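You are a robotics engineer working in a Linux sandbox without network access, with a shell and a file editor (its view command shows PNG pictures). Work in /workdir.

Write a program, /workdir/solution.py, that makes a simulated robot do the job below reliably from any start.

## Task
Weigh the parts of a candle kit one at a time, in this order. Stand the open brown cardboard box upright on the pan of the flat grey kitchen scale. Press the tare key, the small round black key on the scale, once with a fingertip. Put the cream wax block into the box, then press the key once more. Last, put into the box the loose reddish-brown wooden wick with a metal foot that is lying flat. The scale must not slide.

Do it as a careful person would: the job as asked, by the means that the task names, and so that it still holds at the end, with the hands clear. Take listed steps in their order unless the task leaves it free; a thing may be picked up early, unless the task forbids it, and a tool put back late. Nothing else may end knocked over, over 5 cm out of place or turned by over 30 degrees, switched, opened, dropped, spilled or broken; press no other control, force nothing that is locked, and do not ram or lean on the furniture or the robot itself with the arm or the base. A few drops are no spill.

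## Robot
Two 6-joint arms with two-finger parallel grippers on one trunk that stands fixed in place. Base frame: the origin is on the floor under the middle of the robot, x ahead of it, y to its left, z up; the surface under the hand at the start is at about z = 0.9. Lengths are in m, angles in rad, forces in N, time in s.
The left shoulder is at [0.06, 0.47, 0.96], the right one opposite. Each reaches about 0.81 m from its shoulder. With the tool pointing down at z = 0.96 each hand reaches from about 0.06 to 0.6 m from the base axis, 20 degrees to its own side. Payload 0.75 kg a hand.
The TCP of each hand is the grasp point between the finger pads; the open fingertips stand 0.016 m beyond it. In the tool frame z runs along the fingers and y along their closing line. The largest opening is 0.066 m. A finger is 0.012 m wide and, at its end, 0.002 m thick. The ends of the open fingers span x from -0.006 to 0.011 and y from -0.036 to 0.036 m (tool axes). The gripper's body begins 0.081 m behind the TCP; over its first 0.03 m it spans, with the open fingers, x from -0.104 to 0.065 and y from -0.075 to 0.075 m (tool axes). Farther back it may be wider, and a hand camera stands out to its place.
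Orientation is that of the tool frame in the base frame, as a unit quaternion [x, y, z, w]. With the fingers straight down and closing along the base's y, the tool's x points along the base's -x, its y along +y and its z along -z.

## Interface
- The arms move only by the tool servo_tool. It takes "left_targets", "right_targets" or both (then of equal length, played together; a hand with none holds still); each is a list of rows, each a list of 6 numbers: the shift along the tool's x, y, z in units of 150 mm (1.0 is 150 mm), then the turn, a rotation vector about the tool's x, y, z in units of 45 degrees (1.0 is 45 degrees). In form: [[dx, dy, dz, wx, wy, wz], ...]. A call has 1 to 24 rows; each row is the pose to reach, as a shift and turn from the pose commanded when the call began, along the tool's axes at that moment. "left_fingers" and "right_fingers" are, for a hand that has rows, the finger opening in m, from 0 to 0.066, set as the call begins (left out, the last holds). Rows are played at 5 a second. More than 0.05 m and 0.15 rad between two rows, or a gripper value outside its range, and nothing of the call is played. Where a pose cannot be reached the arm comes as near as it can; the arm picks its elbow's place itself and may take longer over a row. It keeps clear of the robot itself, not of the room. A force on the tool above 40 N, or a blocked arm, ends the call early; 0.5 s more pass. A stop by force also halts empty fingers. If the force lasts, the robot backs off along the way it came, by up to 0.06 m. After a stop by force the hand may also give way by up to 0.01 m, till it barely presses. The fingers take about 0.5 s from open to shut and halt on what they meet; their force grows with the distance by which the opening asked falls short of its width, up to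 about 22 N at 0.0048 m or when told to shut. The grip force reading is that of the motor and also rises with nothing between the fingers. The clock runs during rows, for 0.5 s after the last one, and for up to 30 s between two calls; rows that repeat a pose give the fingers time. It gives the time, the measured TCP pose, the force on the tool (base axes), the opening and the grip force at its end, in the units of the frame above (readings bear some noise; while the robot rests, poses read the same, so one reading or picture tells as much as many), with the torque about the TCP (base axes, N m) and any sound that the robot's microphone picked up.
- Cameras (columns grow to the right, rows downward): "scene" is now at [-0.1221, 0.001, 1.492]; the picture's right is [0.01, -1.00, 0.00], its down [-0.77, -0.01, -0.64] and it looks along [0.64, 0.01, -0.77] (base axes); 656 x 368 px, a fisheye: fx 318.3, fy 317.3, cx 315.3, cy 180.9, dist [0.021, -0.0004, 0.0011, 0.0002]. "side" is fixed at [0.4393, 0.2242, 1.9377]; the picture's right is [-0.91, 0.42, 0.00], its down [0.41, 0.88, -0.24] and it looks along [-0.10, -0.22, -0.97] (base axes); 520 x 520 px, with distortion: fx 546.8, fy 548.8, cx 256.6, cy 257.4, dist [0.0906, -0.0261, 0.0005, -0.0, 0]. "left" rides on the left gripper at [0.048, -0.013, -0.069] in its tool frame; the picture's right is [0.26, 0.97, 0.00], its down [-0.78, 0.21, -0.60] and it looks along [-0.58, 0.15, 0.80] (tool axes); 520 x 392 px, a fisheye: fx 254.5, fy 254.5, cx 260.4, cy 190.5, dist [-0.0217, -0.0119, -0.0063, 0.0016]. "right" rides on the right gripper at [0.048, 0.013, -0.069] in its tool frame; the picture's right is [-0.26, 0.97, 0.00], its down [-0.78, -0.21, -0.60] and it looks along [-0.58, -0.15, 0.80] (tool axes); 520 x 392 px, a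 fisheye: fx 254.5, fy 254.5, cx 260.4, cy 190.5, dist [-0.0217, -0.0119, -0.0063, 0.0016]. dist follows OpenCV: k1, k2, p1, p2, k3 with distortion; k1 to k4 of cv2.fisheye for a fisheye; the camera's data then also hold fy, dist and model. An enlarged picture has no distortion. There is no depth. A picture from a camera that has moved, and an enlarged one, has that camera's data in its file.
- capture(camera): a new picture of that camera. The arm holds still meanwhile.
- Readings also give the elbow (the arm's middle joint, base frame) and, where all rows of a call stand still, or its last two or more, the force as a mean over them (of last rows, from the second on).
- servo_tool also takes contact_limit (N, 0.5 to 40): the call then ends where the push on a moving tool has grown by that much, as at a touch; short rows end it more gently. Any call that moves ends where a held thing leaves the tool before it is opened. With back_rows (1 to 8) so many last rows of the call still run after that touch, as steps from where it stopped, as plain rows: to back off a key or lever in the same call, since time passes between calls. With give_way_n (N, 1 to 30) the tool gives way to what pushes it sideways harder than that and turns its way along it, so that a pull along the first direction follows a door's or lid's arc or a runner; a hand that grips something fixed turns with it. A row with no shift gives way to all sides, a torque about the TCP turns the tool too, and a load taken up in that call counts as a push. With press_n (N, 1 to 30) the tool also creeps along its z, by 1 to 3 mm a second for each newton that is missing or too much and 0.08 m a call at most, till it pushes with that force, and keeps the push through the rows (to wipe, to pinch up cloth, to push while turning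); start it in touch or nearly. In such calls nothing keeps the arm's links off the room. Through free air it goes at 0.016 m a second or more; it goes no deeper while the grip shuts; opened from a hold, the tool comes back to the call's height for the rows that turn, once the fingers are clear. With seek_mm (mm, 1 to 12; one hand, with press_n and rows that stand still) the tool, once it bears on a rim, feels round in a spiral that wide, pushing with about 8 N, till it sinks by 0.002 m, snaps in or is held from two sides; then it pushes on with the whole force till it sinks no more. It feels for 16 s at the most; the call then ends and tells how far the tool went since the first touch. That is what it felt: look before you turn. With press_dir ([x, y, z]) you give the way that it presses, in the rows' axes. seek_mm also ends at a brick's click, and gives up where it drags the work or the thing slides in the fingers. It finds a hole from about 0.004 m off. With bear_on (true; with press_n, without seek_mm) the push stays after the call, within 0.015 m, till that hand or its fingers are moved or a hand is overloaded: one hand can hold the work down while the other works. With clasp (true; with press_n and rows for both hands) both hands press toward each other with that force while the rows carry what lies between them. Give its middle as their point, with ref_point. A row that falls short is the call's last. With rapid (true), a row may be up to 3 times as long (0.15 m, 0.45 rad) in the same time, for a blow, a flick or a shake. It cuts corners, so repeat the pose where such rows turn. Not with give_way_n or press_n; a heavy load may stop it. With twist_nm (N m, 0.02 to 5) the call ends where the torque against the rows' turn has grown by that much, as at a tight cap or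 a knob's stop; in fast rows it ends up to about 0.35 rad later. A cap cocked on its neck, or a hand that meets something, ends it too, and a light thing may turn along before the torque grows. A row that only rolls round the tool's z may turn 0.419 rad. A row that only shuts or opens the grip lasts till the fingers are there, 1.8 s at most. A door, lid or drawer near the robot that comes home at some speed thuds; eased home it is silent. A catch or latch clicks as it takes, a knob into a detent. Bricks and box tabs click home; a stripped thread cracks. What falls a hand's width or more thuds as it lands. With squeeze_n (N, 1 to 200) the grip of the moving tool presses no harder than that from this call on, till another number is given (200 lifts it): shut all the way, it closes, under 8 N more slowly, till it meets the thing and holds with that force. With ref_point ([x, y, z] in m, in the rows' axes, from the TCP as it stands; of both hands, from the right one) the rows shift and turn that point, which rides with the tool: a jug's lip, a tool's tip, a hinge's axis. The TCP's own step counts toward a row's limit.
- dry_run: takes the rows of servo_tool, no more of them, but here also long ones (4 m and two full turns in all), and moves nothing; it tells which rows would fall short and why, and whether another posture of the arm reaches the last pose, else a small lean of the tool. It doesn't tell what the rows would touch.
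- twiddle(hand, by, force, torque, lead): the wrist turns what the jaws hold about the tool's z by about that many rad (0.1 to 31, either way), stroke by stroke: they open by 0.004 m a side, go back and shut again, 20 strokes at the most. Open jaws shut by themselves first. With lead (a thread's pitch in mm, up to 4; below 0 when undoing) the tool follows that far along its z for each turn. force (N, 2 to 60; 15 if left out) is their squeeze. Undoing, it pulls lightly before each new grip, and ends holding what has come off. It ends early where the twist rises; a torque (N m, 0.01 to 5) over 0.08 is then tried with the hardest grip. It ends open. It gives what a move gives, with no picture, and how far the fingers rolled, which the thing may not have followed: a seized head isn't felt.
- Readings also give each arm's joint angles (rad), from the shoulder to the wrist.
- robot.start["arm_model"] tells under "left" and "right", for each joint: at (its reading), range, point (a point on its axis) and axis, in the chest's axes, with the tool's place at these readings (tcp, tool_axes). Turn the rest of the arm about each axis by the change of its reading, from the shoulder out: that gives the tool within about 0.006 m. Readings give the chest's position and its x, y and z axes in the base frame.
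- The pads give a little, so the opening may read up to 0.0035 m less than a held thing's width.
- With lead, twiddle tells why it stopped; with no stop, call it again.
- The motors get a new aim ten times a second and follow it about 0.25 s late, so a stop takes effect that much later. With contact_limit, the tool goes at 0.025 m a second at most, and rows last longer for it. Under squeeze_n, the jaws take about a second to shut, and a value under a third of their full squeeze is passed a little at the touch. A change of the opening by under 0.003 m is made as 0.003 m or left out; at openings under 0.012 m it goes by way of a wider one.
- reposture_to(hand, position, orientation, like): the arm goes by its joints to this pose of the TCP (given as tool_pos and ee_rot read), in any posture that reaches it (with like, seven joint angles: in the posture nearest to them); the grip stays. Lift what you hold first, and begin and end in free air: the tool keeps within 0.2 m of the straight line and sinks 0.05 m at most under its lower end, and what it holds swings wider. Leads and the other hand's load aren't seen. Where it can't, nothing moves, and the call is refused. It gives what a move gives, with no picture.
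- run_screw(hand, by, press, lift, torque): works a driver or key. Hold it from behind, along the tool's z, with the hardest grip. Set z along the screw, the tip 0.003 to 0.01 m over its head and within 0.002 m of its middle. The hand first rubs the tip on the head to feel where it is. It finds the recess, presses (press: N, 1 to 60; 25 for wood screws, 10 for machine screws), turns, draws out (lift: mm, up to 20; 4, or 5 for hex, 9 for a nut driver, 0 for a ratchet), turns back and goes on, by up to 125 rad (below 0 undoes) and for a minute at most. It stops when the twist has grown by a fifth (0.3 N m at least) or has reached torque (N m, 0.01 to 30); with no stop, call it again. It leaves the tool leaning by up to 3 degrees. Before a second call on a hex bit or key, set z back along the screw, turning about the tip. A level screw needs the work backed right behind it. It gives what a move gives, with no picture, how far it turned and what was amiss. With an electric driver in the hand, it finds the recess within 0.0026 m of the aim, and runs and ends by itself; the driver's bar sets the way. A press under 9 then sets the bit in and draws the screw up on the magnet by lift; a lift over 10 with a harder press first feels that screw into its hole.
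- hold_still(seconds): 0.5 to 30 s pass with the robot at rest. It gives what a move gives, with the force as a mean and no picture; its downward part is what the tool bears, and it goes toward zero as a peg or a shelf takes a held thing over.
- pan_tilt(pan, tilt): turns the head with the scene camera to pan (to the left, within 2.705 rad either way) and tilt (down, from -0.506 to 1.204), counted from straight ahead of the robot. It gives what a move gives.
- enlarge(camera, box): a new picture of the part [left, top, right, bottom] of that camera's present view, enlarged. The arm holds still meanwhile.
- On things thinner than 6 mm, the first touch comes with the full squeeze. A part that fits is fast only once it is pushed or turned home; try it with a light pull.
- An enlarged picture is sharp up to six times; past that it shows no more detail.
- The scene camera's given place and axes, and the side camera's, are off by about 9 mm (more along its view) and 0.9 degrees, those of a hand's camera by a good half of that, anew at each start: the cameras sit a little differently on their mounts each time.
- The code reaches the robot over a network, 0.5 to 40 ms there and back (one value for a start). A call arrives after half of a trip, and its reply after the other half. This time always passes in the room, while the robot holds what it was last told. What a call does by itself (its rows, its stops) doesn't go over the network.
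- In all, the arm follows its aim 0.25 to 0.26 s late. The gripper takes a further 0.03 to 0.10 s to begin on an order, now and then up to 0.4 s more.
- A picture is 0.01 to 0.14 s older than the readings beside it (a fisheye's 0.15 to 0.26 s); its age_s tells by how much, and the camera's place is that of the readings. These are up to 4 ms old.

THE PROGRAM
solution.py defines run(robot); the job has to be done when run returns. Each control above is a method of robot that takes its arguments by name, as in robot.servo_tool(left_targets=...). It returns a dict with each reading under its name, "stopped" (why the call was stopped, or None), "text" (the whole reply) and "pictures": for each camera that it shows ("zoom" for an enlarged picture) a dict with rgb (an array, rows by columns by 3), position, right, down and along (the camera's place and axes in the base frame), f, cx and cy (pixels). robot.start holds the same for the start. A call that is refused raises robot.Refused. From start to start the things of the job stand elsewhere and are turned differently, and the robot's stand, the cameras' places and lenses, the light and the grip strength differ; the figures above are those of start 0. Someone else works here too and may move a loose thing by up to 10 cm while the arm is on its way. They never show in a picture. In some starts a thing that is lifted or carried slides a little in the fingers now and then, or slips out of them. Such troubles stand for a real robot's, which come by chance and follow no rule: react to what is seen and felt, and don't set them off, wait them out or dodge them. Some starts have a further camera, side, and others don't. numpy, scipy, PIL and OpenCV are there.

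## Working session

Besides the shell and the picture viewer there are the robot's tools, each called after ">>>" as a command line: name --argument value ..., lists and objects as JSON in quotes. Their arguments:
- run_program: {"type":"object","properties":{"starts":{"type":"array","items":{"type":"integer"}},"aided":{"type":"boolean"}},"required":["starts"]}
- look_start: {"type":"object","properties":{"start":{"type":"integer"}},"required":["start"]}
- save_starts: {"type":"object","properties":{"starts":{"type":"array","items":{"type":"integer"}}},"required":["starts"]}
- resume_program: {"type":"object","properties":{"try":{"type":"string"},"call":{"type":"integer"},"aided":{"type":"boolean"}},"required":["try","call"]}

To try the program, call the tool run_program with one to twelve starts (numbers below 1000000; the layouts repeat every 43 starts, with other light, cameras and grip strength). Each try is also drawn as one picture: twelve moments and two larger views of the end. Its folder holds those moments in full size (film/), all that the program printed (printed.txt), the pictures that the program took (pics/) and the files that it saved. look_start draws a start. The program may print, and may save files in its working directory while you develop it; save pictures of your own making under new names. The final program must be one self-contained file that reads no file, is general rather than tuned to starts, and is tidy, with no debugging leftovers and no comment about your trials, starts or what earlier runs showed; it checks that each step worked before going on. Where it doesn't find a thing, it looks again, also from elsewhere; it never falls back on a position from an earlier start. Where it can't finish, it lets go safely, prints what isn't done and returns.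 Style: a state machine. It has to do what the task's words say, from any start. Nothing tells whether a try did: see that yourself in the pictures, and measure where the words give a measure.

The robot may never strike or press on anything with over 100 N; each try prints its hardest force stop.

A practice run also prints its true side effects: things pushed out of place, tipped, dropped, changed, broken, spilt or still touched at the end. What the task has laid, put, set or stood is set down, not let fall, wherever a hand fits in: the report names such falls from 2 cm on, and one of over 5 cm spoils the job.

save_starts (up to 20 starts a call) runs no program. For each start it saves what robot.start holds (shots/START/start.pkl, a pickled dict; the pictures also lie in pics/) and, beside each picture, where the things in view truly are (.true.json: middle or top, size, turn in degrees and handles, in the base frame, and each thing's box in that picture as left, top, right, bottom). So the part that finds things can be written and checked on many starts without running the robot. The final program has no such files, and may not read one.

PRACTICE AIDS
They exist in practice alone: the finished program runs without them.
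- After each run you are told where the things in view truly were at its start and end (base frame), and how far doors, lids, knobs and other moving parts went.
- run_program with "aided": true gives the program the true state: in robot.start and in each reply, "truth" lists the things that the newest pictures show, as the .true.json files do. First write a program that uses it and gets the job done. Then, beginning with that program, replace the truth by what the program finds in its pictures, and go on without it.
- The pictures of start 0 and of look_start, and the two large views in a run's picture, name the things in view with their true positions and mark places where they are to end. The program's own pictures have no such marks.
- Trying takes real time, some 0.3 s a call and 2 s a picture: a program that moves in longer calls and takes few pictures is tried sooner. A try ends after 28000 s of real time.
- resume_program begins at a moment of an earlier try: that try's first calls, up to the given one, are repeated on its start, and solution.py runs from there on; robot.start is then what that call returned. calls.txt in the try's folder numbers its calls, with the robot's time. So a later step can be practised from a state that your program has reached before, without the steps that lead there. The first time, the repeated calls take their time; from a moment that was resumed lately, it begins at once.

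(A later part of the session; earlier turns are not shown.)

```bash
cd /workdir; cat > survey.py <<'E'
import json,glob,pickle,os,numpy as np
for s in range(60):
    th={}
    for f in glob.glob(f'shots/{s}/pics/*.true.json'):
        for t in json.load(open(f))['things']: th[t['name']]=t
    d=pickle.load(open(f'shots/{s}/start.pkl','rb'))
    def g(n):
        t=th.get(n)
        if not t: return 'none'
        return f"{t.get('centre',t.get('top'))} y{t.get('yaw')}"
    print(s,'box',g('open gift box'),'sc',g('kitchen scale'),'key',th.get('kitchen scale tare button',{}).get('centre'),'wax',g('wax block'),'wick',g('spare wooden wick'),th.get('spare wooden wick',{}).get('tilt'), 'side' in d['pictures'])
names={}
for s in range(60):
    for f in glob.glob(f'shots/{s}/pics/*.true.json'):
        for t in json.load(open(f))['things']: names.setdefault(t['name'],set()).add(tuple(t.get('size',[])))
for n,v in names.items(): print(n,v)
for s in range(60):
    d=pickle.load(open(f'shots/{s}/start.pkl','rb'))
    print(s,d['left_tool_pos'],d['right_tool_pos'],d['pictures']['scene']['position'],d['head pan, tilt'],d['chest position'],d['arm_model']['left']['point'][1])
E
python3 survey.py
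```

```text
0 box [0.44, 0.272, 0.945] y-117.0 sc [0.52, -0.026, 0.909] y-82.0 key [0.443, -0.093, 0.919] wax [0.612, -0.212, 0.914] y-26.0 wick [0.444, -0.2, 0.904] y-90.0 93 True
1 box [0.45, 0.257, 0.945] y140.0 sc [0.389, -0.002, 0.909] y-75.0 key [0.32, -0.077, 0.919] wax [0.593, -0.187, 0.914] y12.0 wick [0.444, -0.2, 0.904] y-90.0 93 True
2 box [0.384, 0.183, 0.945] y-158.0 sc [0.469, -0.018, 0.909] y96.0 key [0.548, 0.046, 0.919] wax [0.568, -0.209, 0.914] y-114.0 wick [0.444, -0.2, 0.904] y-90.0 93 True
3 box [0.331, 0.146, 0.945] y72.0 sc [0.618, -0.042, 0.909] y-99.0 key [0.524, -0.082, 0.919] wax [0.61, -0.229, 0.914] y98.0 wick [0.444, -0.25, 0.904] y-90.0 93 True
4 box [0.383, 0.226, 0.945] y123.0 sc [0.476, 0.028, 0.909] y-96.0 key [0.385, -0.018, 0.919] wax [0.61, -0.181, 0.914] y-123.0 wick [0.444, -0.15, 0.904] y-90.0 93 True
5 box [0.516, 0.192, 0.945] y-100.0 sc [0.49, 0.02, 0.909] y-90.0 key [0.404, -0.035, 0.919] wax [0.44, -0.233, 0.914] y-125.0 wick [0.444, -0.15, 0.904] y-90.0 93 True
6 box [0.347, 0.111, 0.945] y97.0 sc [0.397, -0.089, 0.909] y105.0 key [0.465, -0.013, 0.919] wax [0.566, -0.274, 0.914] y-87.0 wick [0.444, -0.3, 0.904] y-90.0 93 True
7 box [0.364, 0.018, 0.945] y35.0 sc [0.519, -0.248, 0.909] y92.0 key [0.603, -0.191, 0.919] wax [0.572, -0.409, 0.914] y-145.0 wick [0.444, -0.4, 0.904] y-90.0 93 True
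8 box [0.49, 0.19, 0.945] y176.0 sc [0.555, -0.005, 0.909] y-91.0 key [0.468, -0.059, 0.919] wax [0.63, -0.153, 0.914] y-24.0 wick [0.494, -0.15, 0.904] y-90.0 93 True
9 box [0.505, 0.265, 0.945] y159.0 sc [0.433, 0.01, 0.909] y80.0 key [0.527, 0.05, 0.919] wax [0.634, -0.17, 0.914] y-166.0 wick [0.494, -0.2, 0.904] y-90.0 93 True
10 box [0.485, 0.261, 0.945] y-157.0 sc [0.514, -0.048, 0.909] y89.0 key [0.6, 0.006, 0.919] wax [0.666, -0.22, 0.914] y-107.0 wick [0.544, -0.2, 0.904] y-90.0 93 True
11 box [0.541, 0.162, 0.945] y-82.0 sc [0.435, -0.069, 0.909] y-86.0 key [0.353, -0.13, 0.919] wax [0.624, -0.186, 0.914] y106.0 wick [0.444, -0.2, 0.904] y-90.0 93 True
12 box [0.489, 0.237, 0.945] y-21.0 sc [0.536, 0.022, 0.909] y-106.0 key [0.438, -0.008, 0.919] wax [0.709, -0.183, 0.914] y-145.0 wick [0.544, -0.2, 0.904] y-90.0 93 True
13 box [0.471, 0.246, 0.945] y-92.0 sc [0.459, -0.046, 0.909] y-6.0 key [0.506, -0.137, 0.919] wax [0.611, -0.173, 0.914] y143.0 wick [0.444, -0.2, 0.904] y-90.0 93 True
14 box [0.412, 0.22, 0.945] y47.0 sc [0.54, -0.08, 0.909] y-90.0 key [0.454, -0.135, 0.919] wax [0.671, -0.262, 0.914] y140.0 wick [0.494, -0.25, 0.904] y-90.0 93 True
15 box [0.438, 0.278, 0.945] y123.0 sc [0.365, 0.045, 0.909] y70.0 key [0.465, 0.068, 0.919] wax [0.46, -0.187, 0.914] y166.0 wick [0.444, -0.1, 0.904] y-90.0 93 True
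16 box [0.408, 0.285, 0.945] y-166.0 sc [0.441, 0.073, 0.909] y-176.0 key [0.38, 0.155, 0.919] wax [0.585, -0.183, 0.914] y-38.0 wick [0.444, -0.2, 0.904] y-90.0 93 True
17 box [0.373, 0.23, 0.945] y11.0 sc [0.61, 0.036, 0.909] y161.0 key [0.587, 0.135, 0.919] wax [0.578, -0.221, 0.914] y176.0 wick [0.444, -0.2, 0.904] y-90.0 93 True
18 box [0.41, 0.28, 0.945] y-30.0 sc [0.451, -0.03, 0.909] y-84.0 key [0.371, -0.093, 0.919] wax [0.602, -0.204, 0.914] y-161.0 wick [0.444, -0.2, 0.904] y-90.0 93 True
19 box [0.463, 0.149, 0.945] y119.0 sc [0.441, -0.082, 0.909] y-74.0 key [0.374, -0.159, 0.919] wax [0.7, -0.22, 0.914] y-8.0 wick [0.494, -0.25, 0.904] y-90.0 93 True
20 box [0.454, -0.041, 0.945] y-34.0 sc [0.626, -0.26, 0.909] y-7.0 key [0.67, -0.352, 0.919] wax [0.512, -0.523, 0.914] y-97.0 wick [0.494, -0.45, 0.904] y-90.0 93 True
21 box [0.397, 0.158, 0.945] y-163.0 sc [0.442, -0.158, 0.909] y77.0 key [0.538, -0.123, 0.919] wax [0.656, -0.235, 0.914] y163.0 wick [0.444, -0.3, 0.904] y-90.0 93 True
22 box [0.425, 0.245, 0.945] y-42.0 sc [0.513, -0.043, 0.909] y-113.0 key [0.412, -0.061, 0.919] wax [0.586, -0.234, 0.914] y81.0 wick [0.444, -0.2, 0.904] y-90.0 93 True
23 box [0.407, 0.209, 0.945] y77.0 sc [0.639, 0.067, 0.909] y107.0 key [0.705, 0.145, 0.919] wax [0.659, -0.178, 0.914] y95.0 wick [0.494, -0.15, 0.904] y-90.0 93 True
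24 box [0.417, 0.231, 0.945] y-36.0 sc [0.49, 0.02, 0.909] y-90.0 key [0.404, -0.035, 0.919] wax [0.587, -0.148, 0.914] y148.0 wick [0.444, -0.15, 0.904] y-90.0 93 True
25 box [0.485, 0.238, 0.945] y122.0 sc [0.456, 0.013, 0.909] y-82.0 key [0.378, -0.053, 0.919] wax [0.503, -0.209, 0.914] y-156.0 wick [0.494, -0.15, 0.904] y-90.0 93 True
26 box [0.375, 0.122, 0.945] y-73.0 sc [0.548, -0.085, 0.909] y-83.0 key [0.469, -0.15, 0.919] wax [0.649, -0.267, 0.914] y-61.0 wick [0.494, -0.25, 0.904] y-90.0 93 True
27 box [0.44, 0.223, 0.945] y-173.0 sc [0.401, -0.017, 0.909] y87.0 key [0.49, 0.033, 0.919] wax [0.596, -0.19, 0.914] y-66.0 wick [0.444, -0.2, 0.904] y-90.0 93 True
28 box [0.404, 0.279, 0.945] y-94.0 sc [0.413, -0.016, 0.909] y-93.0 key [0.324, -0.066, 0.919] wax [0.458, -0.285, 0.914] y153.0 wick [0.444, -0.2, 0.904] y-90.0 93 True
29 box [0.366, 0.192, 0.945] y-21.0 sc [0.462, -0.029, 0.909] y-86.0 key [0.38, -0.09, 0.919] wax [0.678, -0.247, 0.914] y97.0 wick [0.494, -0.2, 0.904] y-90.0 93 True
30 box [0.428, 0.166, 0.945] y-108.0 sc [0.552, -0.06, 0.909] y-89.0 key [0.467, -0.117, 0.919] wax [0.612, -0.198, 0.914] y158.0 wick [0.444, -0.2, 0.904] y-90.0 93 True
31 box [0.396, 0.14, 0.945] y-3.0 sc [0.49, -0.08, 0.909] y-90.0 key [0.404, -0.135, 0.919] wax [0.566, -0.267, 0.914] y113.0 wick [0.444, -0.25, 0.904] y-90.0 93 True
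32 box [0.415, 0.287, 0.945] y-150.0 sc [0.486, 0.003, 0.909] y0.0 key [0.541, -0.083, 0.919] wax [0.592, -0.208, 0.914] y-125.0 wick [0.444, -0.2, 0.904] y-90.0 93 True
33 box [0.343, 0.163, 0.945] y-95.0 sc [0.505, -0.091, 0.909] y-91.0 key [0.418, -0.145, 0.919] wax [0.575, -0.276, 0.914] y-84.0 wick [0.444, -0.25, 0.904] y-90.0 93 True
34 box [0.489, 0.25, 0.945] y10.0 sc [0.477, 0.053, 0.909] y94.0 key [0.559, 0.113, 0.919] wax [0.576, -0.097, 0.914] y-165.0 wick [0.444, -0.1, 0.904] y-90.0 93 True
35 box [0.476, 0.283, 0.945] y-47.0 sc [0.489, 0.068, 0.909] y87.0 key [0.578, 0.118, 0.919] wax [0.641, -0.186, 0.914] y109.0 wick [0.494, -0.15, 0.904] y-90.0 93 True
36 box [0.319, 0.095, 0.945] y-4.0 sc [0.44, -0.073, 0.909] y-89.0 key [0.355, -0.13, 0.919] wax [0.571, -0.272, 0.914] y-48.0 wick [0.444, -0.25, 0.904] y-90.0 93 True
37 box [0.466, 0.237, 0.945] y-80.0 sc [0.496, -0.009, 0.909] y-95.0 key [0.406, -0.057, 0.919] wax [0.708, -0.234, 0.914] y-86.0 wick [0.544, -0.2, 0.904] y-90.0 93 True
38 box [0.409, 0.117, 0.945] y124.0 sc [0.382, -0.112, 0.909] y-83.0 key [0.304, -0.177, 0.919] wax [0.572, -0.289, 0.914] y4.0 wick [0.444, -0.25, 0.904] y-90.0 93 True
39 box [0.403, 0.277, 0.945] y-80.0 sc [0.482, 0.055, 0.909] y84.0 key [0.573, 0.101, 0.919] wax [0.465, -0.177, 0.914] y90.0 wick [0.444, -0.1, 0.904] y-90.0 93 True
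40 box [0.47, 0.242, 0.945] y-80.0 sc [0.572, -0.001, 0.909] y89.0 key [0.659, 0.052, 0.919] wax [0.629, -0.178, 0.914] y-147.0 wick [0.494, -0.2, 0.904] y-90.0 93 True
41 box [0.541, 0.24, 0.945] y-81.0 sc [0.577, -0.037, 0.909] y-94.0 key [0.487, -0.085, 0.919] wax [0.669, -0.21, 0.914] y-114.0 wick [0.544, -0.2, 0.904] y-90.0 93 True
42 box [0.437, 0.248, 0.945] y25.0 sc [0.498, -0.033, 0.909] y77.0 key [0.594, 0.001, 0.919] wax [0.508, -0.284, 0.914] y-7.0 wick [0.494, -0.2, 0.904] y-90.0 93 True
43 box [0.44, 0.272, 0.945] y-117.0 sc [0.52, -0.026, 0.909] y-82.0 key [0.443, -0.093, 0.919] wax [0.612, -0.212, 0.914] y-26.0 wick [0.444, -0.2, 0.904] y-90.0 93 True
44 box [0.45, 0.257, 0.945] y140.0 sc [0.389, -0.002, 0.909] y-75.0 key [0.32, -0.077, 0.919] wax [0.593, -0.187, 0.914] y12.0 wick [0.444, -0.2, 0.904] y-90.0 93 True
45 box [0.384, 0.183, 0.945] y-158.0 sc [0.469, -0.018, 0.909] y96.0 key [0.548, 0.046, 0.919] wax [0.568, -0.209, 0.914] y-114.0 wick [0.444, -0.2, 0.904] y-90.0 93 True
46 box [0.331, 0.146, 0.945] y72.0 sc [0.618, -0.042, 0.909] y-99.0 key [0.524, -0.082, 0.919] wax [0.61, -0.229, 0.914] y98.0 wick [0.444, -0.25, 0.904] y-90.0 93 True
47 box [0.383, 0.226, 0.945] y123.0 sc [0.476, 0.028, 0.909] y-96.0 key [0.385, -0.018, 0.919] wax [0.61, -0.181, 0.914] y-123.0 wick [0.444, -0.15, 0.904] y-90.0 93 True
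48 box [0.516, 0.192, 0.945] y-100.0 sc [0.49, 0.02, 0.909] y-90.0 key [0.404, -0.035, 0.919] wax [0.44, -0.233, 0.914] y-125.0 wick [0.444, -0.15, 0.904] y-90.0 93 True
49 box [0.347, 0.111, 0.945] y97.0 sc [0.397, -0.089, 0.909] y105.0 key [0.465, -0.013, 0.919] wax [0.566, -0.274, 0.914] y-87.0 wick [0.444, -0.3, 0.904] y-90.0 93 True
50 box [0.364, 0.018, 0.945] y35.0 sc [0.519, -0.248, 0.909] y92.0 key [0.603, -0.191, 0.919] wax [0.572, -0.409, 0.914] y-145.0 wick [0.444, -0.4, 0.904] y-90.0 93 True
51 box [0.49, 0.19, 0.945] y176.0 sc [0.555, -0.005, 0.909] y-91.0 key [0.468, -0.059, 0.919] wax [0.63, -0.153, 0.914] y-24.0 wick [0.494, -0.15, 0.904] y-90.0 93 True
52 box [0.505, 0.265, 0.945] y159.0 sc [0.433, 0.01, 0.909] y80.0 key [0.527, 0.05, 0.919] wax [0.634, -0.17, 0.914] y-166.0 wick [0.494, -0.2, 0.904] y-90.0 93 True
53 box [0.485, 0.261, 0.945] y-157.0 sc [0.514, -0.048, 0.909] y89.0 key [0.6, 0.006, 0.919] wax [0.666, -0.22, 0.914] y-107.0 wick [0.544, -0.2, 0.904] y-90.0 93 True
54 box [0.541, 0.162, 0.945] y-82.0 sc [0.435, -0.069, 0.909] y-86.0 key [0.353, -0.13, 0.919] wax [0.624, -0.186, 0.914] y105.0 wick [0.444, -0.2, 0.904] y-90.0 93 True
55 box [0.489, 0.237, 0.945] y-21.0 sc [0.536, 0.022, 0.909] y-106.0 key [0.438, -0.008, 0.919] wax [0.709, -0.183, 0.914] y-145.0 wick [0.544, -0.2, 0.904] y-90.0 93 True
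56 box [0.471, 0.246, 0.945] y-92.0 sc [0.459, -0.046, 0.909] y-6.0 key [0.505, -0.137, 0.919] wax [0.611, -0.173, 0.914] y142.0 wick [0.444, -0.2, 0.904] y-90.0 93 True
57 box [0.412, 0.22, 0.945] y47.0 sc [0.54, -0.08, 0.909] y-90.0 key [0.454, -0.135, 0.919] wax [0.671, -0.262, 0.914] y140.0 wick [0.494, -0.25, 0.904] y-90.0 93 True
58 box [0.438, 0.278, 0.945] y123.0 sc [0.365, 0.045, 0.909] y70.0 key [0.465, 0.068, 0.919] wax [0.46, -0.187, 0.914] y166.0 wick [0.444, -0.1, 0.904] y-90.0 93 True
59 box [0.408, 0.285, 0.945] y-166.0 sc [0.441, 0.073, 0.909] y-176.0 key [0.38, 0.155, 0.919] wax [0.585, -0.183, 0.914] y-38.0 wick [0.444, -0.2, 0.904] y-90.0 93 True
open gift box {(0.125, 0.125, 0.09)}
kitchen scale pan {(0.146, 0.14)}
kitchen scale tare button {()}
wax block {(0.07, 0.05, 0.028)}
spare wooden wick {(0.019, 0.015, 0.127)}
kitchen scale {(0.17, 0.22, 0.018)}
thank-you card {(0.1, 0.065, 0.0)}
ink pad {(0.11, 0.072, 0.014)}
mould drawer {()}
ink pad lid {()}
small flat lid mould {(0.097, 0.097, 0.011)}
wick drawer {()}
wax tap {()}
melter heat dial {()}
small candle {(0.068, 0.068, 0.066)}
wax drip tray {(0.17, 0.16, 0.012)}
flat pot lid {(0.085, 0.085, 0.006)}
0 [0.2618, 0.1261, 1.1765] [0.3005, -0.4699, 1.1581] [-1.221e-01  1.000e-03  1.492e+00] [0.01, 0.878] [-0.0001, 0.0001, 0.9602] [0.06, 0.47, 0.0]
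1 [0.2672, 0.1131, 1.1766] [0.273, -0.0975, 1.1756] [-0.1396 -0.0087  1.4739] [-0.129, 1.112] [0.0001, -0.0002, 0.96] [0.06, 0.47, 0.0]
2 [0.3053, 0.1817, 1.1768] [0.2646, -0.1185, 1.176] [-0.1196  0.0123  1.4967] [0.14, 0.822] [0.0, -0.0001, 0.9598] [0.06, 0.47, 0.0]
3 [0.3006, 0.47, 1.1726] [0.2632, -0.1216, 1.1766] [-0.1161  0.0123  1.5024] [0.134, 0.759] [-0.0, 0.0002, 0.96] [0.06, 0.47, 0.0]
4 [0.3028, 0.184, 1.1777] [0.3006, -0.4704, 1.1583] [-0.1203 -0.0082  1.4949] [-0.094, 0.841] [-0.0001, -0.0001, 0.9601] [0.06, 0.47, 0.0]
5 [0.2563, 0.1369, 1.1765] [0.3002, -0.4703, 1.158] [-0.1418 -0.0039  1.4719] [-0.059, 1.143] [-0.0001, 0.0, 0.9601] [0.06, 0.47, 0.0]
6 [0.3009, 0.4699, 1.1578] [0.2896, -0.2049, 1.2021] [-0.1097  0.0096  1.5144] [0.098, 0.632] [0.0001, 0.0001, 0.9599] [0.06, 0.47, 0.0]
7 [0.3007, 0.4702, 1.1737] [0.2688, -0.231, 1.1773] [-0.1181 -0.0294  1.5057] [-0.319, 0.723] [-0.0002, 0.0, 0.96] [0.06, 0.47, 0.0]
8 [0.3082, 0.1755, 1.1765] [0.3007, -0.4701, 1.1582] [-0.1201  0.0339  1.5051] [0.372, 0.73] [-0.0, 0.0002, 0.96] [0.06, 0.47, 0.0]
9 [0.3039, 0.1827, 1.1773] [0.3002, -0.47, 1.1586] [-0.1183 -0.0208  1.5012] [-0.23, 0.773] [-0.0001, 0.0001, 0.96] [0.06, 0.47, 0.0]
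10 [0.2657, 0.1183, 1.1763] [0.2663, -0.1154, 1.1763] [-0.1163  0.0361  1.5143] [0.379, 0.634] [0.0001, 0.0, 0.9599] [0.06, 0.47, 0.0]
11 [0.3009, 0.4703, 1.1741] [0.2716, -0.1035, 1.1763] [-0.1108  0.0366  1.5305] [0.365, 0.473] [-0.0003, 0.0001, 0.96] [0.06, 0.47, 0.0]
12 [0.2647, 0.1191, 1.1773] [0.2684, -0.1108, 1.1763] [-0.1396  0.0048  1.4736] [0.07, 1.115] [-0.0, -0.0, 0.96] [0.06, 0.47, 0.0]
13 [0.3029, 0.1841, 1.1769] [0.2726, -0.1, 1.1765] [-0.1421  0.0238  1.4749] [0.353, 1.098] [0.0, 0.0001, 0.9599] [0.06, 0.47, 0.0]
14 [0.2694, 0.1085, 1.1761] [0.2533, -0.1418, 1.1768] [-0.1099  0.0362  1.5339] [0.356, 0.44] [0.0002, -0.0, 0.96] [0.06, 0.47, 0.0]
15 [0.2852, 0.2119, 1.1771] [0.3005, -0.4701, 1.1585] [-0.1111 -0.0188  1.506 ] [-0.194, 0.695] [-0.0001, 0.0001, 0.9601] [0.06, 0.47, 0.0]
16 [0.2784, 0.2203, 1.1772] [0.3007, -0.4701, 1.159] [-0.1196 -0.0025  1.4954] [-0.028, 0.836] [0.0, 0.0, 0.9601] [0.06, 0.47, 0.0]
17 [0.2926, 0.2005, 1.1774] [0.301, -0.4699, 1.1582] [-0.1092  0.0131  1.5169] [0.133, 0.607] [0.0, -0.0, 0.9598] [0.06, 0.47, 0.0]
18 [0.3062, 0.1792, 1.1767] [0.3005, -0.4703, 1.1582] [-0.1143  0.0246  1.5104] [0.26, 0.674] [0.0001, -0.0002, 0.96] [0.06, 0.47, 0.0]
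19 [0.3005, 0.4706, 1.174] [0.3061, -0.1791, 1.1769] [-0.1308  0.0201  1.4844] [0.257, 0.969] [-0.0, 0.0, 0.96] [0.06, 0.47, 0.0]
20 [0.3007, 0.4702, 1.1577] [0.303, -0.289, 1.203] [-0.1303 -0.0373  1.4924] [-0.454, 0.873] [0.0003, 0.0, 0.9601] [0.06, 0.47, 0.0]
21 [0.2737, 0.0974, 1.1755] [0.2937, -0.1984, 1.1776] [-0.138   0.0203  1.4775] [0.284, 1.061] [-0.0001, 0.0, 0.96] [0.06, 0.47, 0.0]
22 [0.2567, 0.1365, 1.1764] [0.3004, -0.4706, 1.1584] [-0.1414  0.009   1.4725] [0.136, 1.133] [-0.0, 0.0001, 0.96] [0.06, 0.47, 0.0]
23 [0.297, 0.1941, 1.1777] [0.272, -0.1013, 1.1764] [-0.129   0.0336  1.492 ] [0.407, 0.876] [-0.0, -0.0004, 0.9599] [0.06, 0.47, 0.0]
24 [0.2538, 0.141, 1.1767] [0.3005, -0.47, 1.1583] [-0.1441 -0.0138  1.4711] [-0.215, 1.155] [-0.0002, 0.0001, 0.96] [0.06, 0.47, 0.0]
25 [0.3088, 0.1755, 1.1769] [0.3001, -0.4702, 1.1578] [-0.1025 -0.0059  1.5396] [-0.056, 0.386] [0.0001, -0.0, 0.9602] [0.06, 0.47, 0.0]
26 [0.2738, 0.0979, 1.1758] [0.299, -0.1896, 1.1768] [-0.1077 -0.0289  1.5329] [-0.283, 0.449] [-0.0001, 0.0001, 0.9599] [0.06, 0.47, 0.0]
27 [0.2966, 0.1945, 1.1768] [0.2707, -0.1055, 1.1767] [-0.1264  0.0067  1.4868] [0.084, 0.939] [0.0, 0.0, 0.9599] [0.06, 0.47, 0.0]
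28 [0.2938, 0.1972, 1.1769] [0.3001, -0.4701, 1.1586] [-0.1443 -0.0073  1.4646] [-0.115, 1.19] [-0.0, -0.0001, 0.96] [0.06, 0.47, 0.0]
29 [0.2693, 0.1097, 1.177] [0.257, -0.1355, 1.1765] [-0.1246  0.0385  1.501 ] [0.438, 0.775] [0.0, 0.0002, 0.96] [0.06, 0.47, 0.0]
30 [0.2683, 0.1102, 1.1759] [0.2537, -0.1404, 1.1769] [-0.1191 -0.0066  1.4964] [-0.075, 0.826] [-0.0001, -0.0001, 0.96] [0.06, 0.47, 0.0]
31 [0.2687, 0.11, 1.1767] [0.2573, -0.1349, 1.1774] [-0.1133 -0.0332  1.5186] [-0.34, 0.59] [-0.0001, -0.0001, 0.96] [0.06, 0.47, 0.0]
32 [0.2923, 0.2011, 1.1774] [0.3003, -0.4701, 1.1584] [-0.1075 -0.0093  1.5205] [-0.093, 0.571] [0.0, -0.0002, 0.9601] [0.06, 0.47, 0.0]
33 [0.3005, 0.4704, 1.1739] [0.3025, -0.1854, 1.1768] [-0.1242 -0.0154  1.4909] [-0.185, 0.888] [-0.0001, 0.0, 0.9599] [0.06, 0.47, 0.0]
34 [0.2982, 0.1916, 1.177] [0.3007, -0.4704, 1.1587] [-0.108   0.0122  1.5198] [0.122, 0.578] [0.0001, -0.0002, 0.9598] [0.06, 0.47, 0.0]
35 [0.2747, 0.2245, 1.1775] [0.3008, -0.4698, 1.1583] [-0.1151  0.0078  1.5031] [0.084, 0.75] [0.0, -0.0001, 0.9599] [0.06, 0.47, 0.0]
36 [0.3004, 0.4699, 1.1757] [0.297, -0.1936, 1.1771] [-0.1395 -0.0137  1.4748] [-0.201, 1.1] [-0.0, 0.0001, 0.96] [0.06, 0.47, 0.0]
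37 [0.3022, 0.1855, 1.1769] [0.3003, -0.4701, 1.1582] [-0.1133 -0.008   1.5065] [-0.086, 0.716] [-0.0002, 0.0001, 0.9601] [0.06, 0.47, 0.0]
38 [0.3005, 0.4703, 1.1727] [0.2577, -0.1345, 1.1767] [-0.1281  0.0192  1.4872] [0.239, 0.934] [0.0, 0.0001, 0.9599] [0.06, 0.47, 0.0]
39 [0.2753, 0.2226, 1.1778] [0.3003, -0.47, 1.1582] [-0.1262 -0.0057  1.487 ] [-0.07, 0.937] [-0.0, 0.0001, 0.96] [0.06, 0.47, 0.0]
40 [0.2922, 0.2008, 1.1775] [0.3004, -0.4706, 1.1586] [-0.1163 -0.0117  1.5018] [-0.129, 0.764] [0.0001, -0.0, 0.9602] [0.06, 0.47, 0.0]
41 [0.271, 0.1055, 1.1765] [0.3004, -0.4701, 1.1585] [-0.1089 -0.0242  1.5238] [-0.241, 0.539] [-0.0, -0.0, 0.9602] [0.06, 0.47, 0.0]
42 [0.2566, 0.1355, 1.1767] [0.3005, -0.4702, 1.158] [-0.1478 -0.0192  1.4694] [-0.312, 1.182] [-0.0, -0.0001, 0.96] [0.06, 0.47, 0.0]
43 [0.3016, 0.1864, 1.1767] [0.2691, -0.1088, 1.176] [-0.1149 -0.0059  1.5034] [-0.065, 0.749] [0.0002, 0.0001, 0.9601] [0.06, 0.47, 0.0]
44 [0.258, 0.1325, 1.1771] [0.3007, -0.4698, 1.1584] [-0.1293  0.005   1.4834] [0.065, 0.983] [-0.0001, 0.0, 0.9601] [0.06, 0.47, 0.0]
45 [0.2575, 0.1349, 1.1765] [0.3007, -0.4697, 1.1579] [-0.1309 -0.014   1.4829] [-0.182, 0.988] [-0.0, 0.0, 0.96] [0.06, 0.47, 0.0]
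46 [0.2676, 0.113, 1.1769] [0.2578, -0.1336, 1.177] [-0.1288 -0.0345  1.4927] [-0.415, 0.869] [-0.0001, -0.0001, 0.96] [0.06, 0.47, 0.0]
47 [0.2579, 0.1331, 1.1775] [0.3005, -0.4702, 1.1584] [-0.1095  0.0255  1.5229] [0.257, 0.546] [-0.0001, 0.0001, 0.9601] [0.06, 0.47, 0.0]
48 [0.2562, 0.1373, 1.1763] [0.2732, -0.097, 1.1752] [-0.1157  0.007   1.502 ] [0.077, 0.763] [0.0, 0.0001, 0.9601] [0.06, 0.47, 0.0]
49 [0.3007, 0.4701, 1.1768] [0.3044, -0.1822, 1.1774] [-0.1497  0.0194  1.4683] [0.328, 1.201] [0.0001, 0.0, 0.9601] [0.06, 0.47, 0.0]
50 [0.3008, 0.4704, 1.1737] [0.2696, -0.2299, 1.1772] [-0.109  -0.0141  1.5177] [-0.143, 0.599] [-0.0, 0.0001, 0.9601] [0.06, 0.47, 0.0]
51 [0.2693, 0.1094, 1.1759] [0.2703, -0.1053, 1.1769] [-0.1205  0.0227  1.4985] [0.257, 0.801] [0.0002, -0.0, 0.96] [0.06, 0.47, 0.0]
52 [0.2867, 0.2086, 1.1779] [0.272, -0.1008, 1.1767] [-0.1065  0.0196  1.5283] [0.194, 0.494] [-0.0001, 0.0, 0.96] [0.06, 0.47, 0.0]
53 [0.2982, 0.1926, 1.1768] [0.2708, -0.105, 1.1762] [-0.1336  0.0343  1.4869] [0.436, 0.937] [0.0, -0.0, 0.9601] [0.06, 0.47, 0.0]
54 [0.2705, 0.1069, 1.176] [0.2733, -0.0973, 1.1758] [-0.1179 -0.01    1.4987] [-0.112, 0.799] [0.0001, -0.0001, 0.96] [0.06, 0.47, 0.0]
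55 [0.304, 0.1824, 1.1776] [0.3008, -0.4702, 1.1586] [-0.1165 -0.0251  1.5063] [-0.271, 0.717] [0.0001, 0.0001, 0.9601] [0.06, 0.47, 0.0]
56 [0.2568, 0.1361, 1.1768] [0.269, -0.1087, 1.1766] [-0.1324  0.0277  1.4852] [0.354, 0.958] [-0.0, 0.0001, 0.9601] [0.06, 0.47, 0.0]
57 [0.2617, 0.1255, 1.1767] [0.2641, -0.12, 1.1764] [-0.1185 -0.0258  1.5032] [-0.283, 0.75] [-0.0001, -0.0001, 0.9601] [0.06, 0.47, 0.0]
58 [0.307, 0.1784, 1.1765] [0.3006, -0.4702, 1.1583] [-0.1162  0.0236  1.5062] [0.255, 0.719] [-0.0001, 0.0001, 0.9601] [0.06, 0.47, 0.0]
59 [0.2908, 0.2033, 1.1771] [0.3006, -0.4699, 1.1586] [-0.1053  0.0229  1.5373] [0.222, 0.407] [0.0001, 0.0001, 0.9598] [0.06, 0.47, 0.0]
```

```bash
cd /workdir; mkdir -p tmp; cat > montage.py <<'E'
import sys,pickle,numpy as np,cv2
def mont(ims,cols,scale=1):
    h=max(i.shape[0] for i in ims); w=max(i.shape[1] for i in ims)
    rows=(len(ims)+cols-1)//cols
    M=np.zeros((rows*h,cols*w,3),np.uint8)
    for k,i in enumerate(ims):
        M[k//cols*h:k//cols*h+i.shape[0],k%cols*w:k%cols*w+i.shape[1]]=i
    if scale!=1: M=cv2.resize(M,None,fx=scale,fy=scale,interpolation=cv2.INTER_AREA)
    return M
if __name__=='__main__':
    cam=sys.argv[1]; ss=[int(a) for a in sys.argv[2:]]
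    ims=[]
    for s in ss:
        d=pickle.load(open(f'shots/{s}/start.pkl','rb'))
        i=d['pictures'][cam]['rgb'][:,:,::-1].copy()
        cv2.putText(i,str(s),(5,25),0,0.8,(0,255,255),2)
        ims.append(i)
    cv2.imwrite('tmp/m.png',mont(ims,3))
E
python3 montage.py scene 1 2 3 4 5 6 7 8 9 10 11 12; cp tmp/m.png tmp/m1.png;python3 montage.py side 1 2 3 5 7 13 16 17 20; cp tmp/m.png tmp/m2.png
```

```text
(no output)
```

View /workdir/tmp/m1.png

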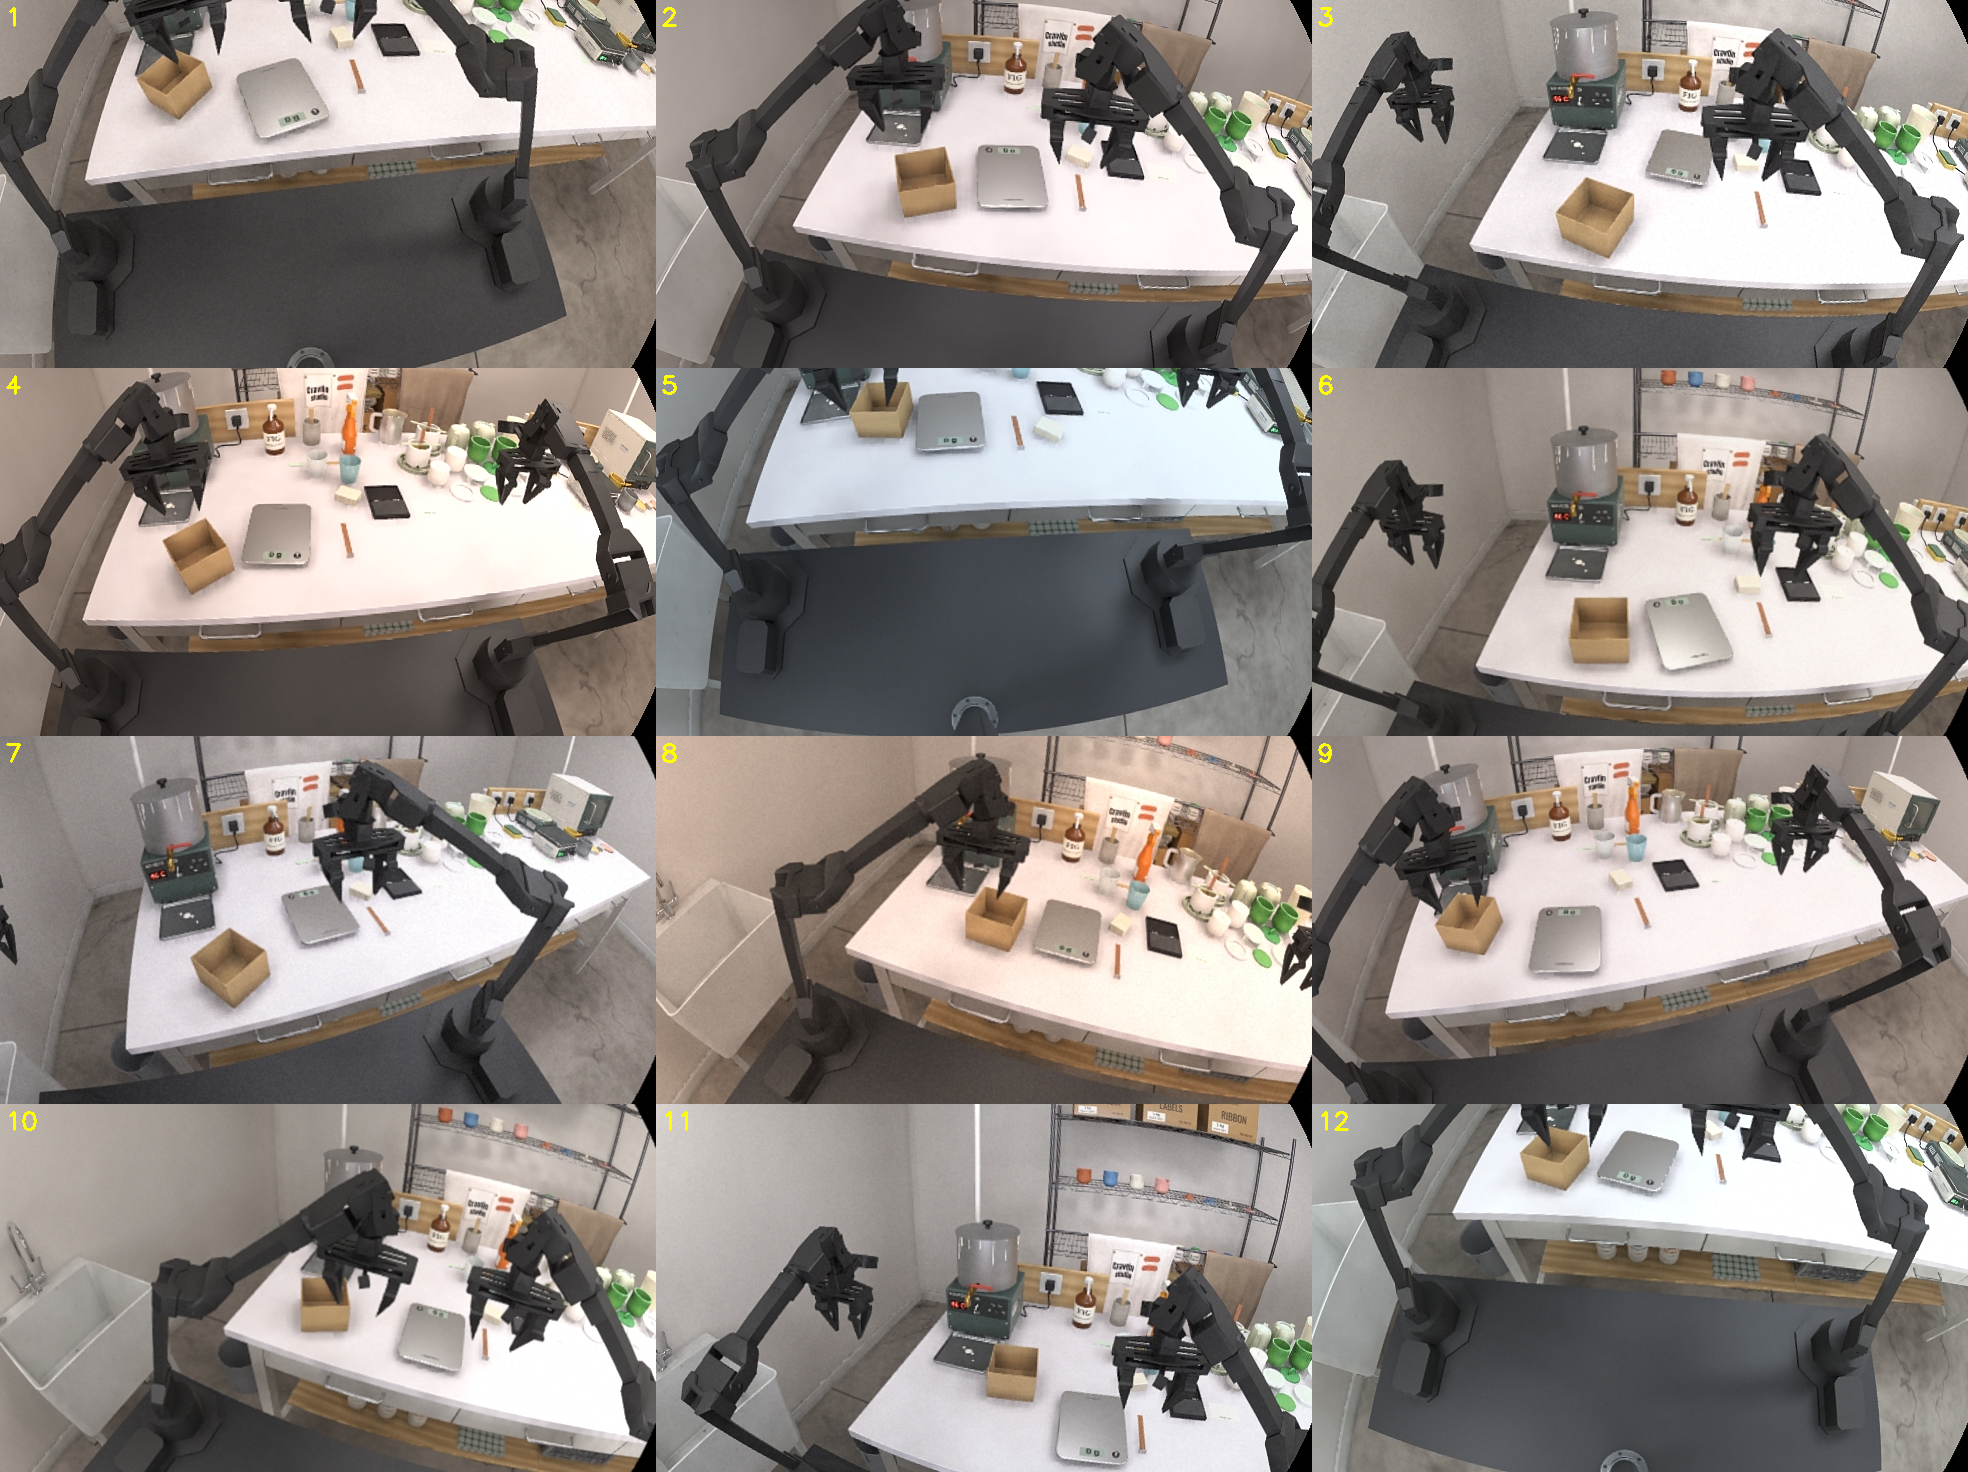

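View /workdir/tmp/m2.png

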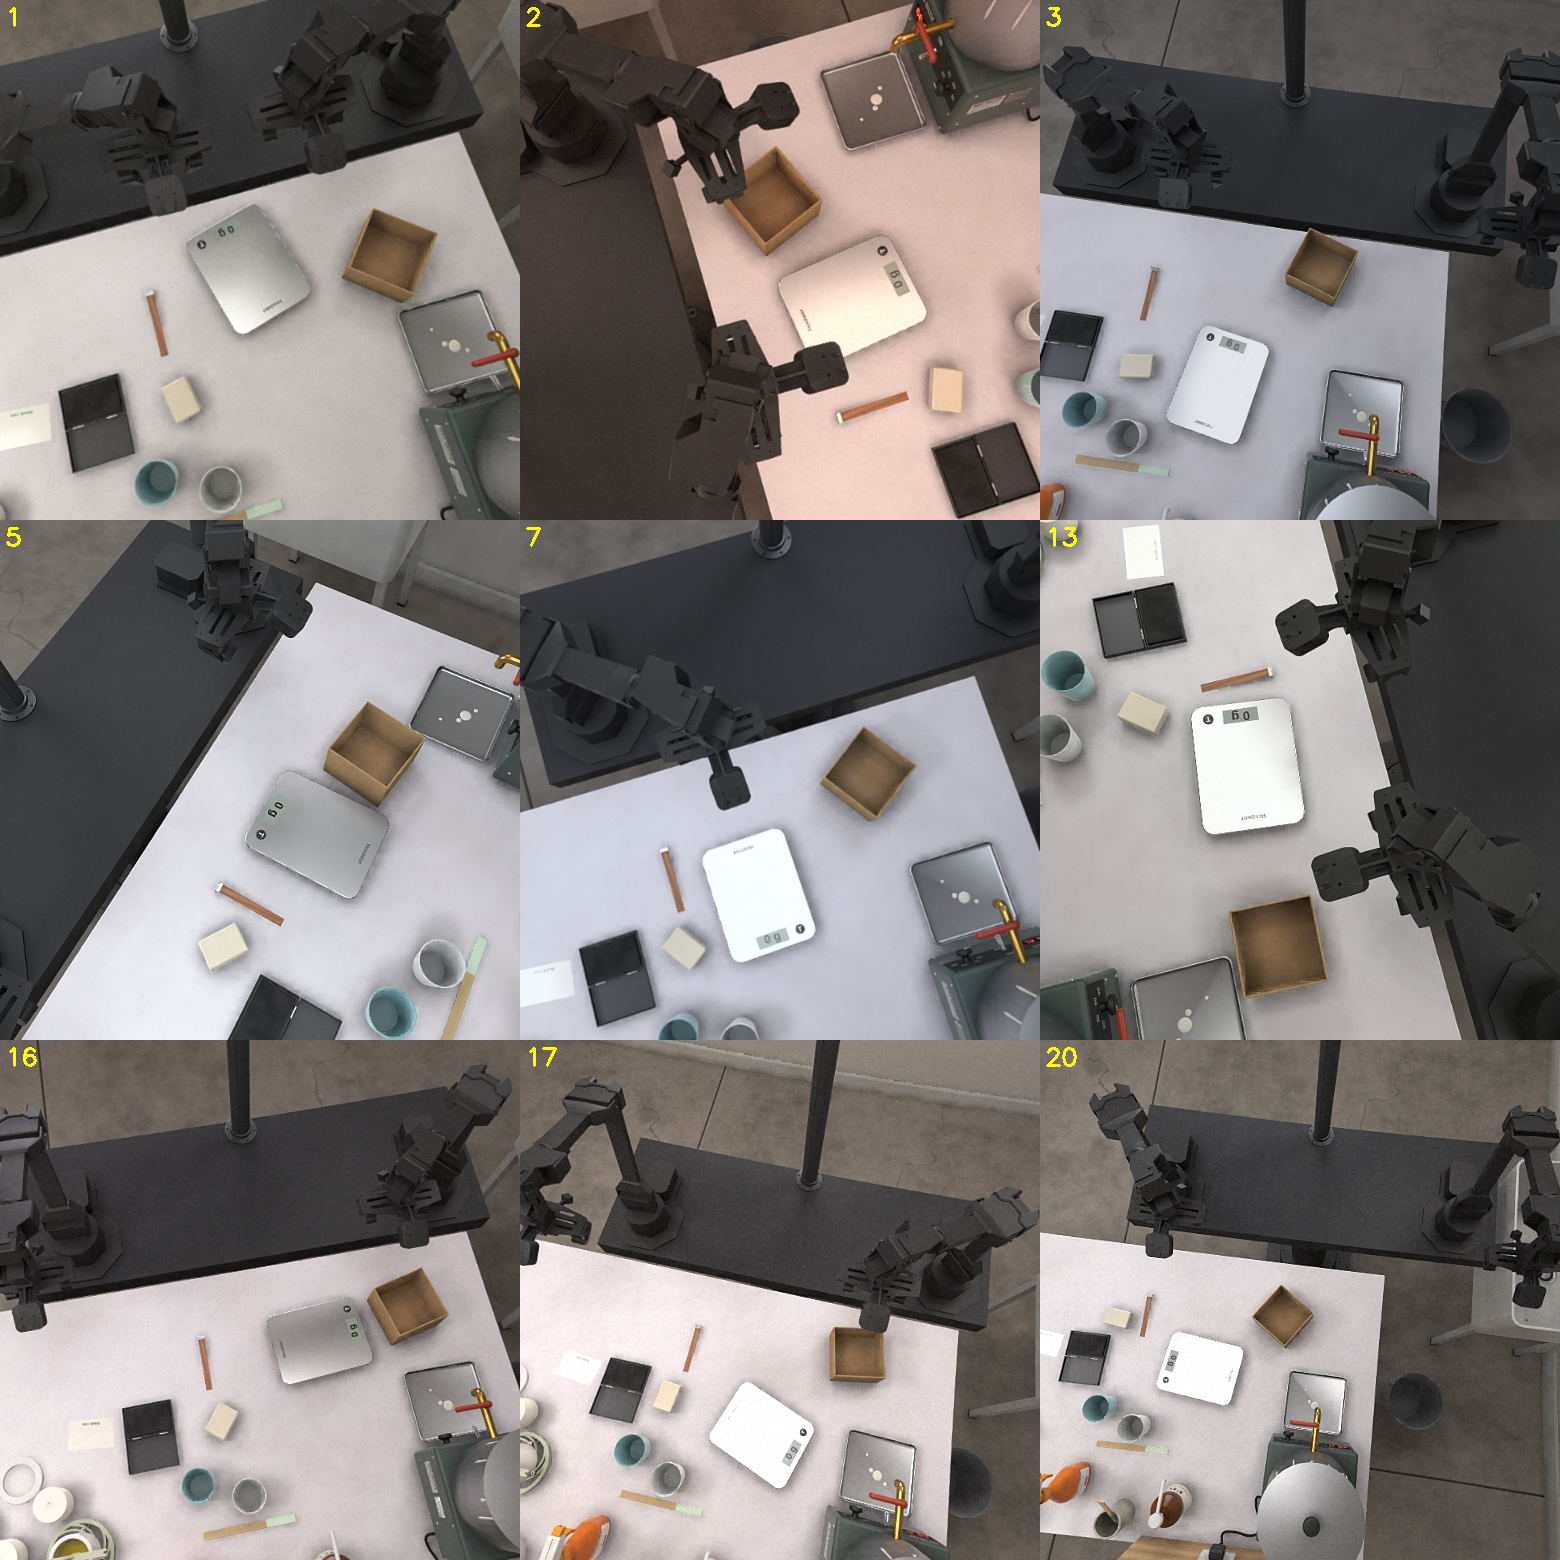

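```bash
cd /workdir; mkdir -p dev; cat > dev/base0.py <<'E'
import math, pickle, time
import numpy as np, cv2
from scipy.spatial.transform import Rotation as Rot

def pose(R=None,p=None):
    T=np.eye(4)
    if R is not None: T[:3,:3]=R
    if p is not None: T[:3,3]=p
    return T
def rv(v): return Rot.from_rotvec(v).as_matrix()
def rx(a): return rv([a,0,0])
def ry(a): return rv([0,a,0])
def rz(a): return rv([0,0,a])
inv=np.linalg.inv
DOWN=np.diag([-1.,1,-1])
def tool_rot(az,tilt,roll=0.):
    return rz(az)@ry(-tilt)@DOWN@rz(roll)
def reading(r,h): return pose(Rot.from_quat(r[h+'_ee_rot']).as_matrix(),r[h+'_tool_pos'])
class Hand:
    def __init__(s,robot,name):
        s.robot=robot; s.name=name; s.r=robot.start; s.cmd=reading(s.r,name)
    def go(s,T,fingers=None,step=0.04,astep=0.12,hold=1,**kw):
        D=inv(s.cmd)@T
        w=Rot.from_matrix(D[:3,:3]).as_rotvec()
        n=max(1,math.ceil(max(np.linalg.norm(D[:3,3])/step,np.linalg.norm(w)/astep)))
        way=[s.cmd@pose(rv(w*k/n),D[:3,3]*k/n) for k in range(1,n+1)]+[T]*hold
        while way:
            part,way=way[:24],way[24:]
            rows=[]
            for W in part:
                D=inv(s.cmd)@W
                rows.append([float(x) for x in (*(D[:3,3]/.15),*(Rot.from_matrix(D[:3,:3]).as_rotvec()/(math.pi/4)))])
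            a={s.name+'_targets':rows}
            if fingers is not None: a[s.name+'_fingers']=fingers
            s.r=s.robot.servo_tool(**a,**kw)
            s.cmd=part[-1]
            if s.r['stopped']: print('STOP',s.r['stopped']); break
        M=reading(s.r,s.name)
        print(s.name,'t',s.r['time'],'cmd',T[:3,3].round(4),'err mm',((M[:3,3]-T[:3,3])*1000).round(1),'deg',np.degrees(Rot.from_matrix(M[:3,:3]@T[:3,:3].T).as_rotvec()).round(1),'F',s.r[s.name+'_wrist_force'],'pics',list(s.r.get('pictures',{})))
        return s.r
LOG=[]
def log(tag,r):
    LOG.append((tag,r)); pickle.dump(LOG,open('log.pkl','wb'))
E
cat dev/base0.py > solution.py; cat >> solution.py <<'E'
def run(robot):
    L=Hand(robot,'left'); R=Hand(robot,'right')
    r=L.go(pose(tool_rot(0,0),[0.3,0.47,1.17]))
    print(r['text'])
    r=robot.pan_tilt(pan=0.0,tilt=0.8); print(r['text']); print(r.keys(), list(r.get('pictures',{})))
    r=robot.capture(camera='scene'); log('scene',r); print(r['text']); print(r.keys())
    r=robot.enlarge(camera='scene',box=[170,100,480,250]); log('zoom',r); print(r['text']); print({k:(v if k!='rgb' else v.shape) for k,v in r['pictures']['zoom'].items()})
    r=robot.enlarge(camera='scene',box=[280,120,390,200]); log('zoom',r); print({k:(v if k!='rgb' else v.shape) for k,v in r['pictures']['zoom'].items()})
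    print(robot.dry_run(right_targets=[[0,0,0.2,0,0,0],[-3,0,0,0,0,0]]))
    # show the gripper to the scene camera, tool z across the view
    C=np.array([-0.122,0,1.495]); P=np.array([0.33,0.0,1.10]); v=(P-C)/np.linalg.norm(P-C)
    z=np.array([0,1.,0]); 
    for k,(roll,f) in enumerate([(0,0.066),(0,0.0),(math.pi/4,0.0),(math.pi/2,0.0),(math.pi,0.0),(math.pi,0.05)]):
        x=-v; Rm=np.column_stack([x,np.cross(z,x),z])@rz(roll)
        if k==0:
            R.go(pose(tool_rot(0.8,0.7),[0.35,-0.15,1.15]))
        R.go(pose(Rm,P+z*0.08),fingers=f,hold=3)
        r=robot.enlarge(camera='scene',box=[250,100,400,230]); log('grip',r)
        print(r['right_joint angles'] if 'right_joint angles' in r else r.keys())
        if k in (0,1,5): log('own',robot.capture(camera='right'))
E
```

```text
(no output)
```

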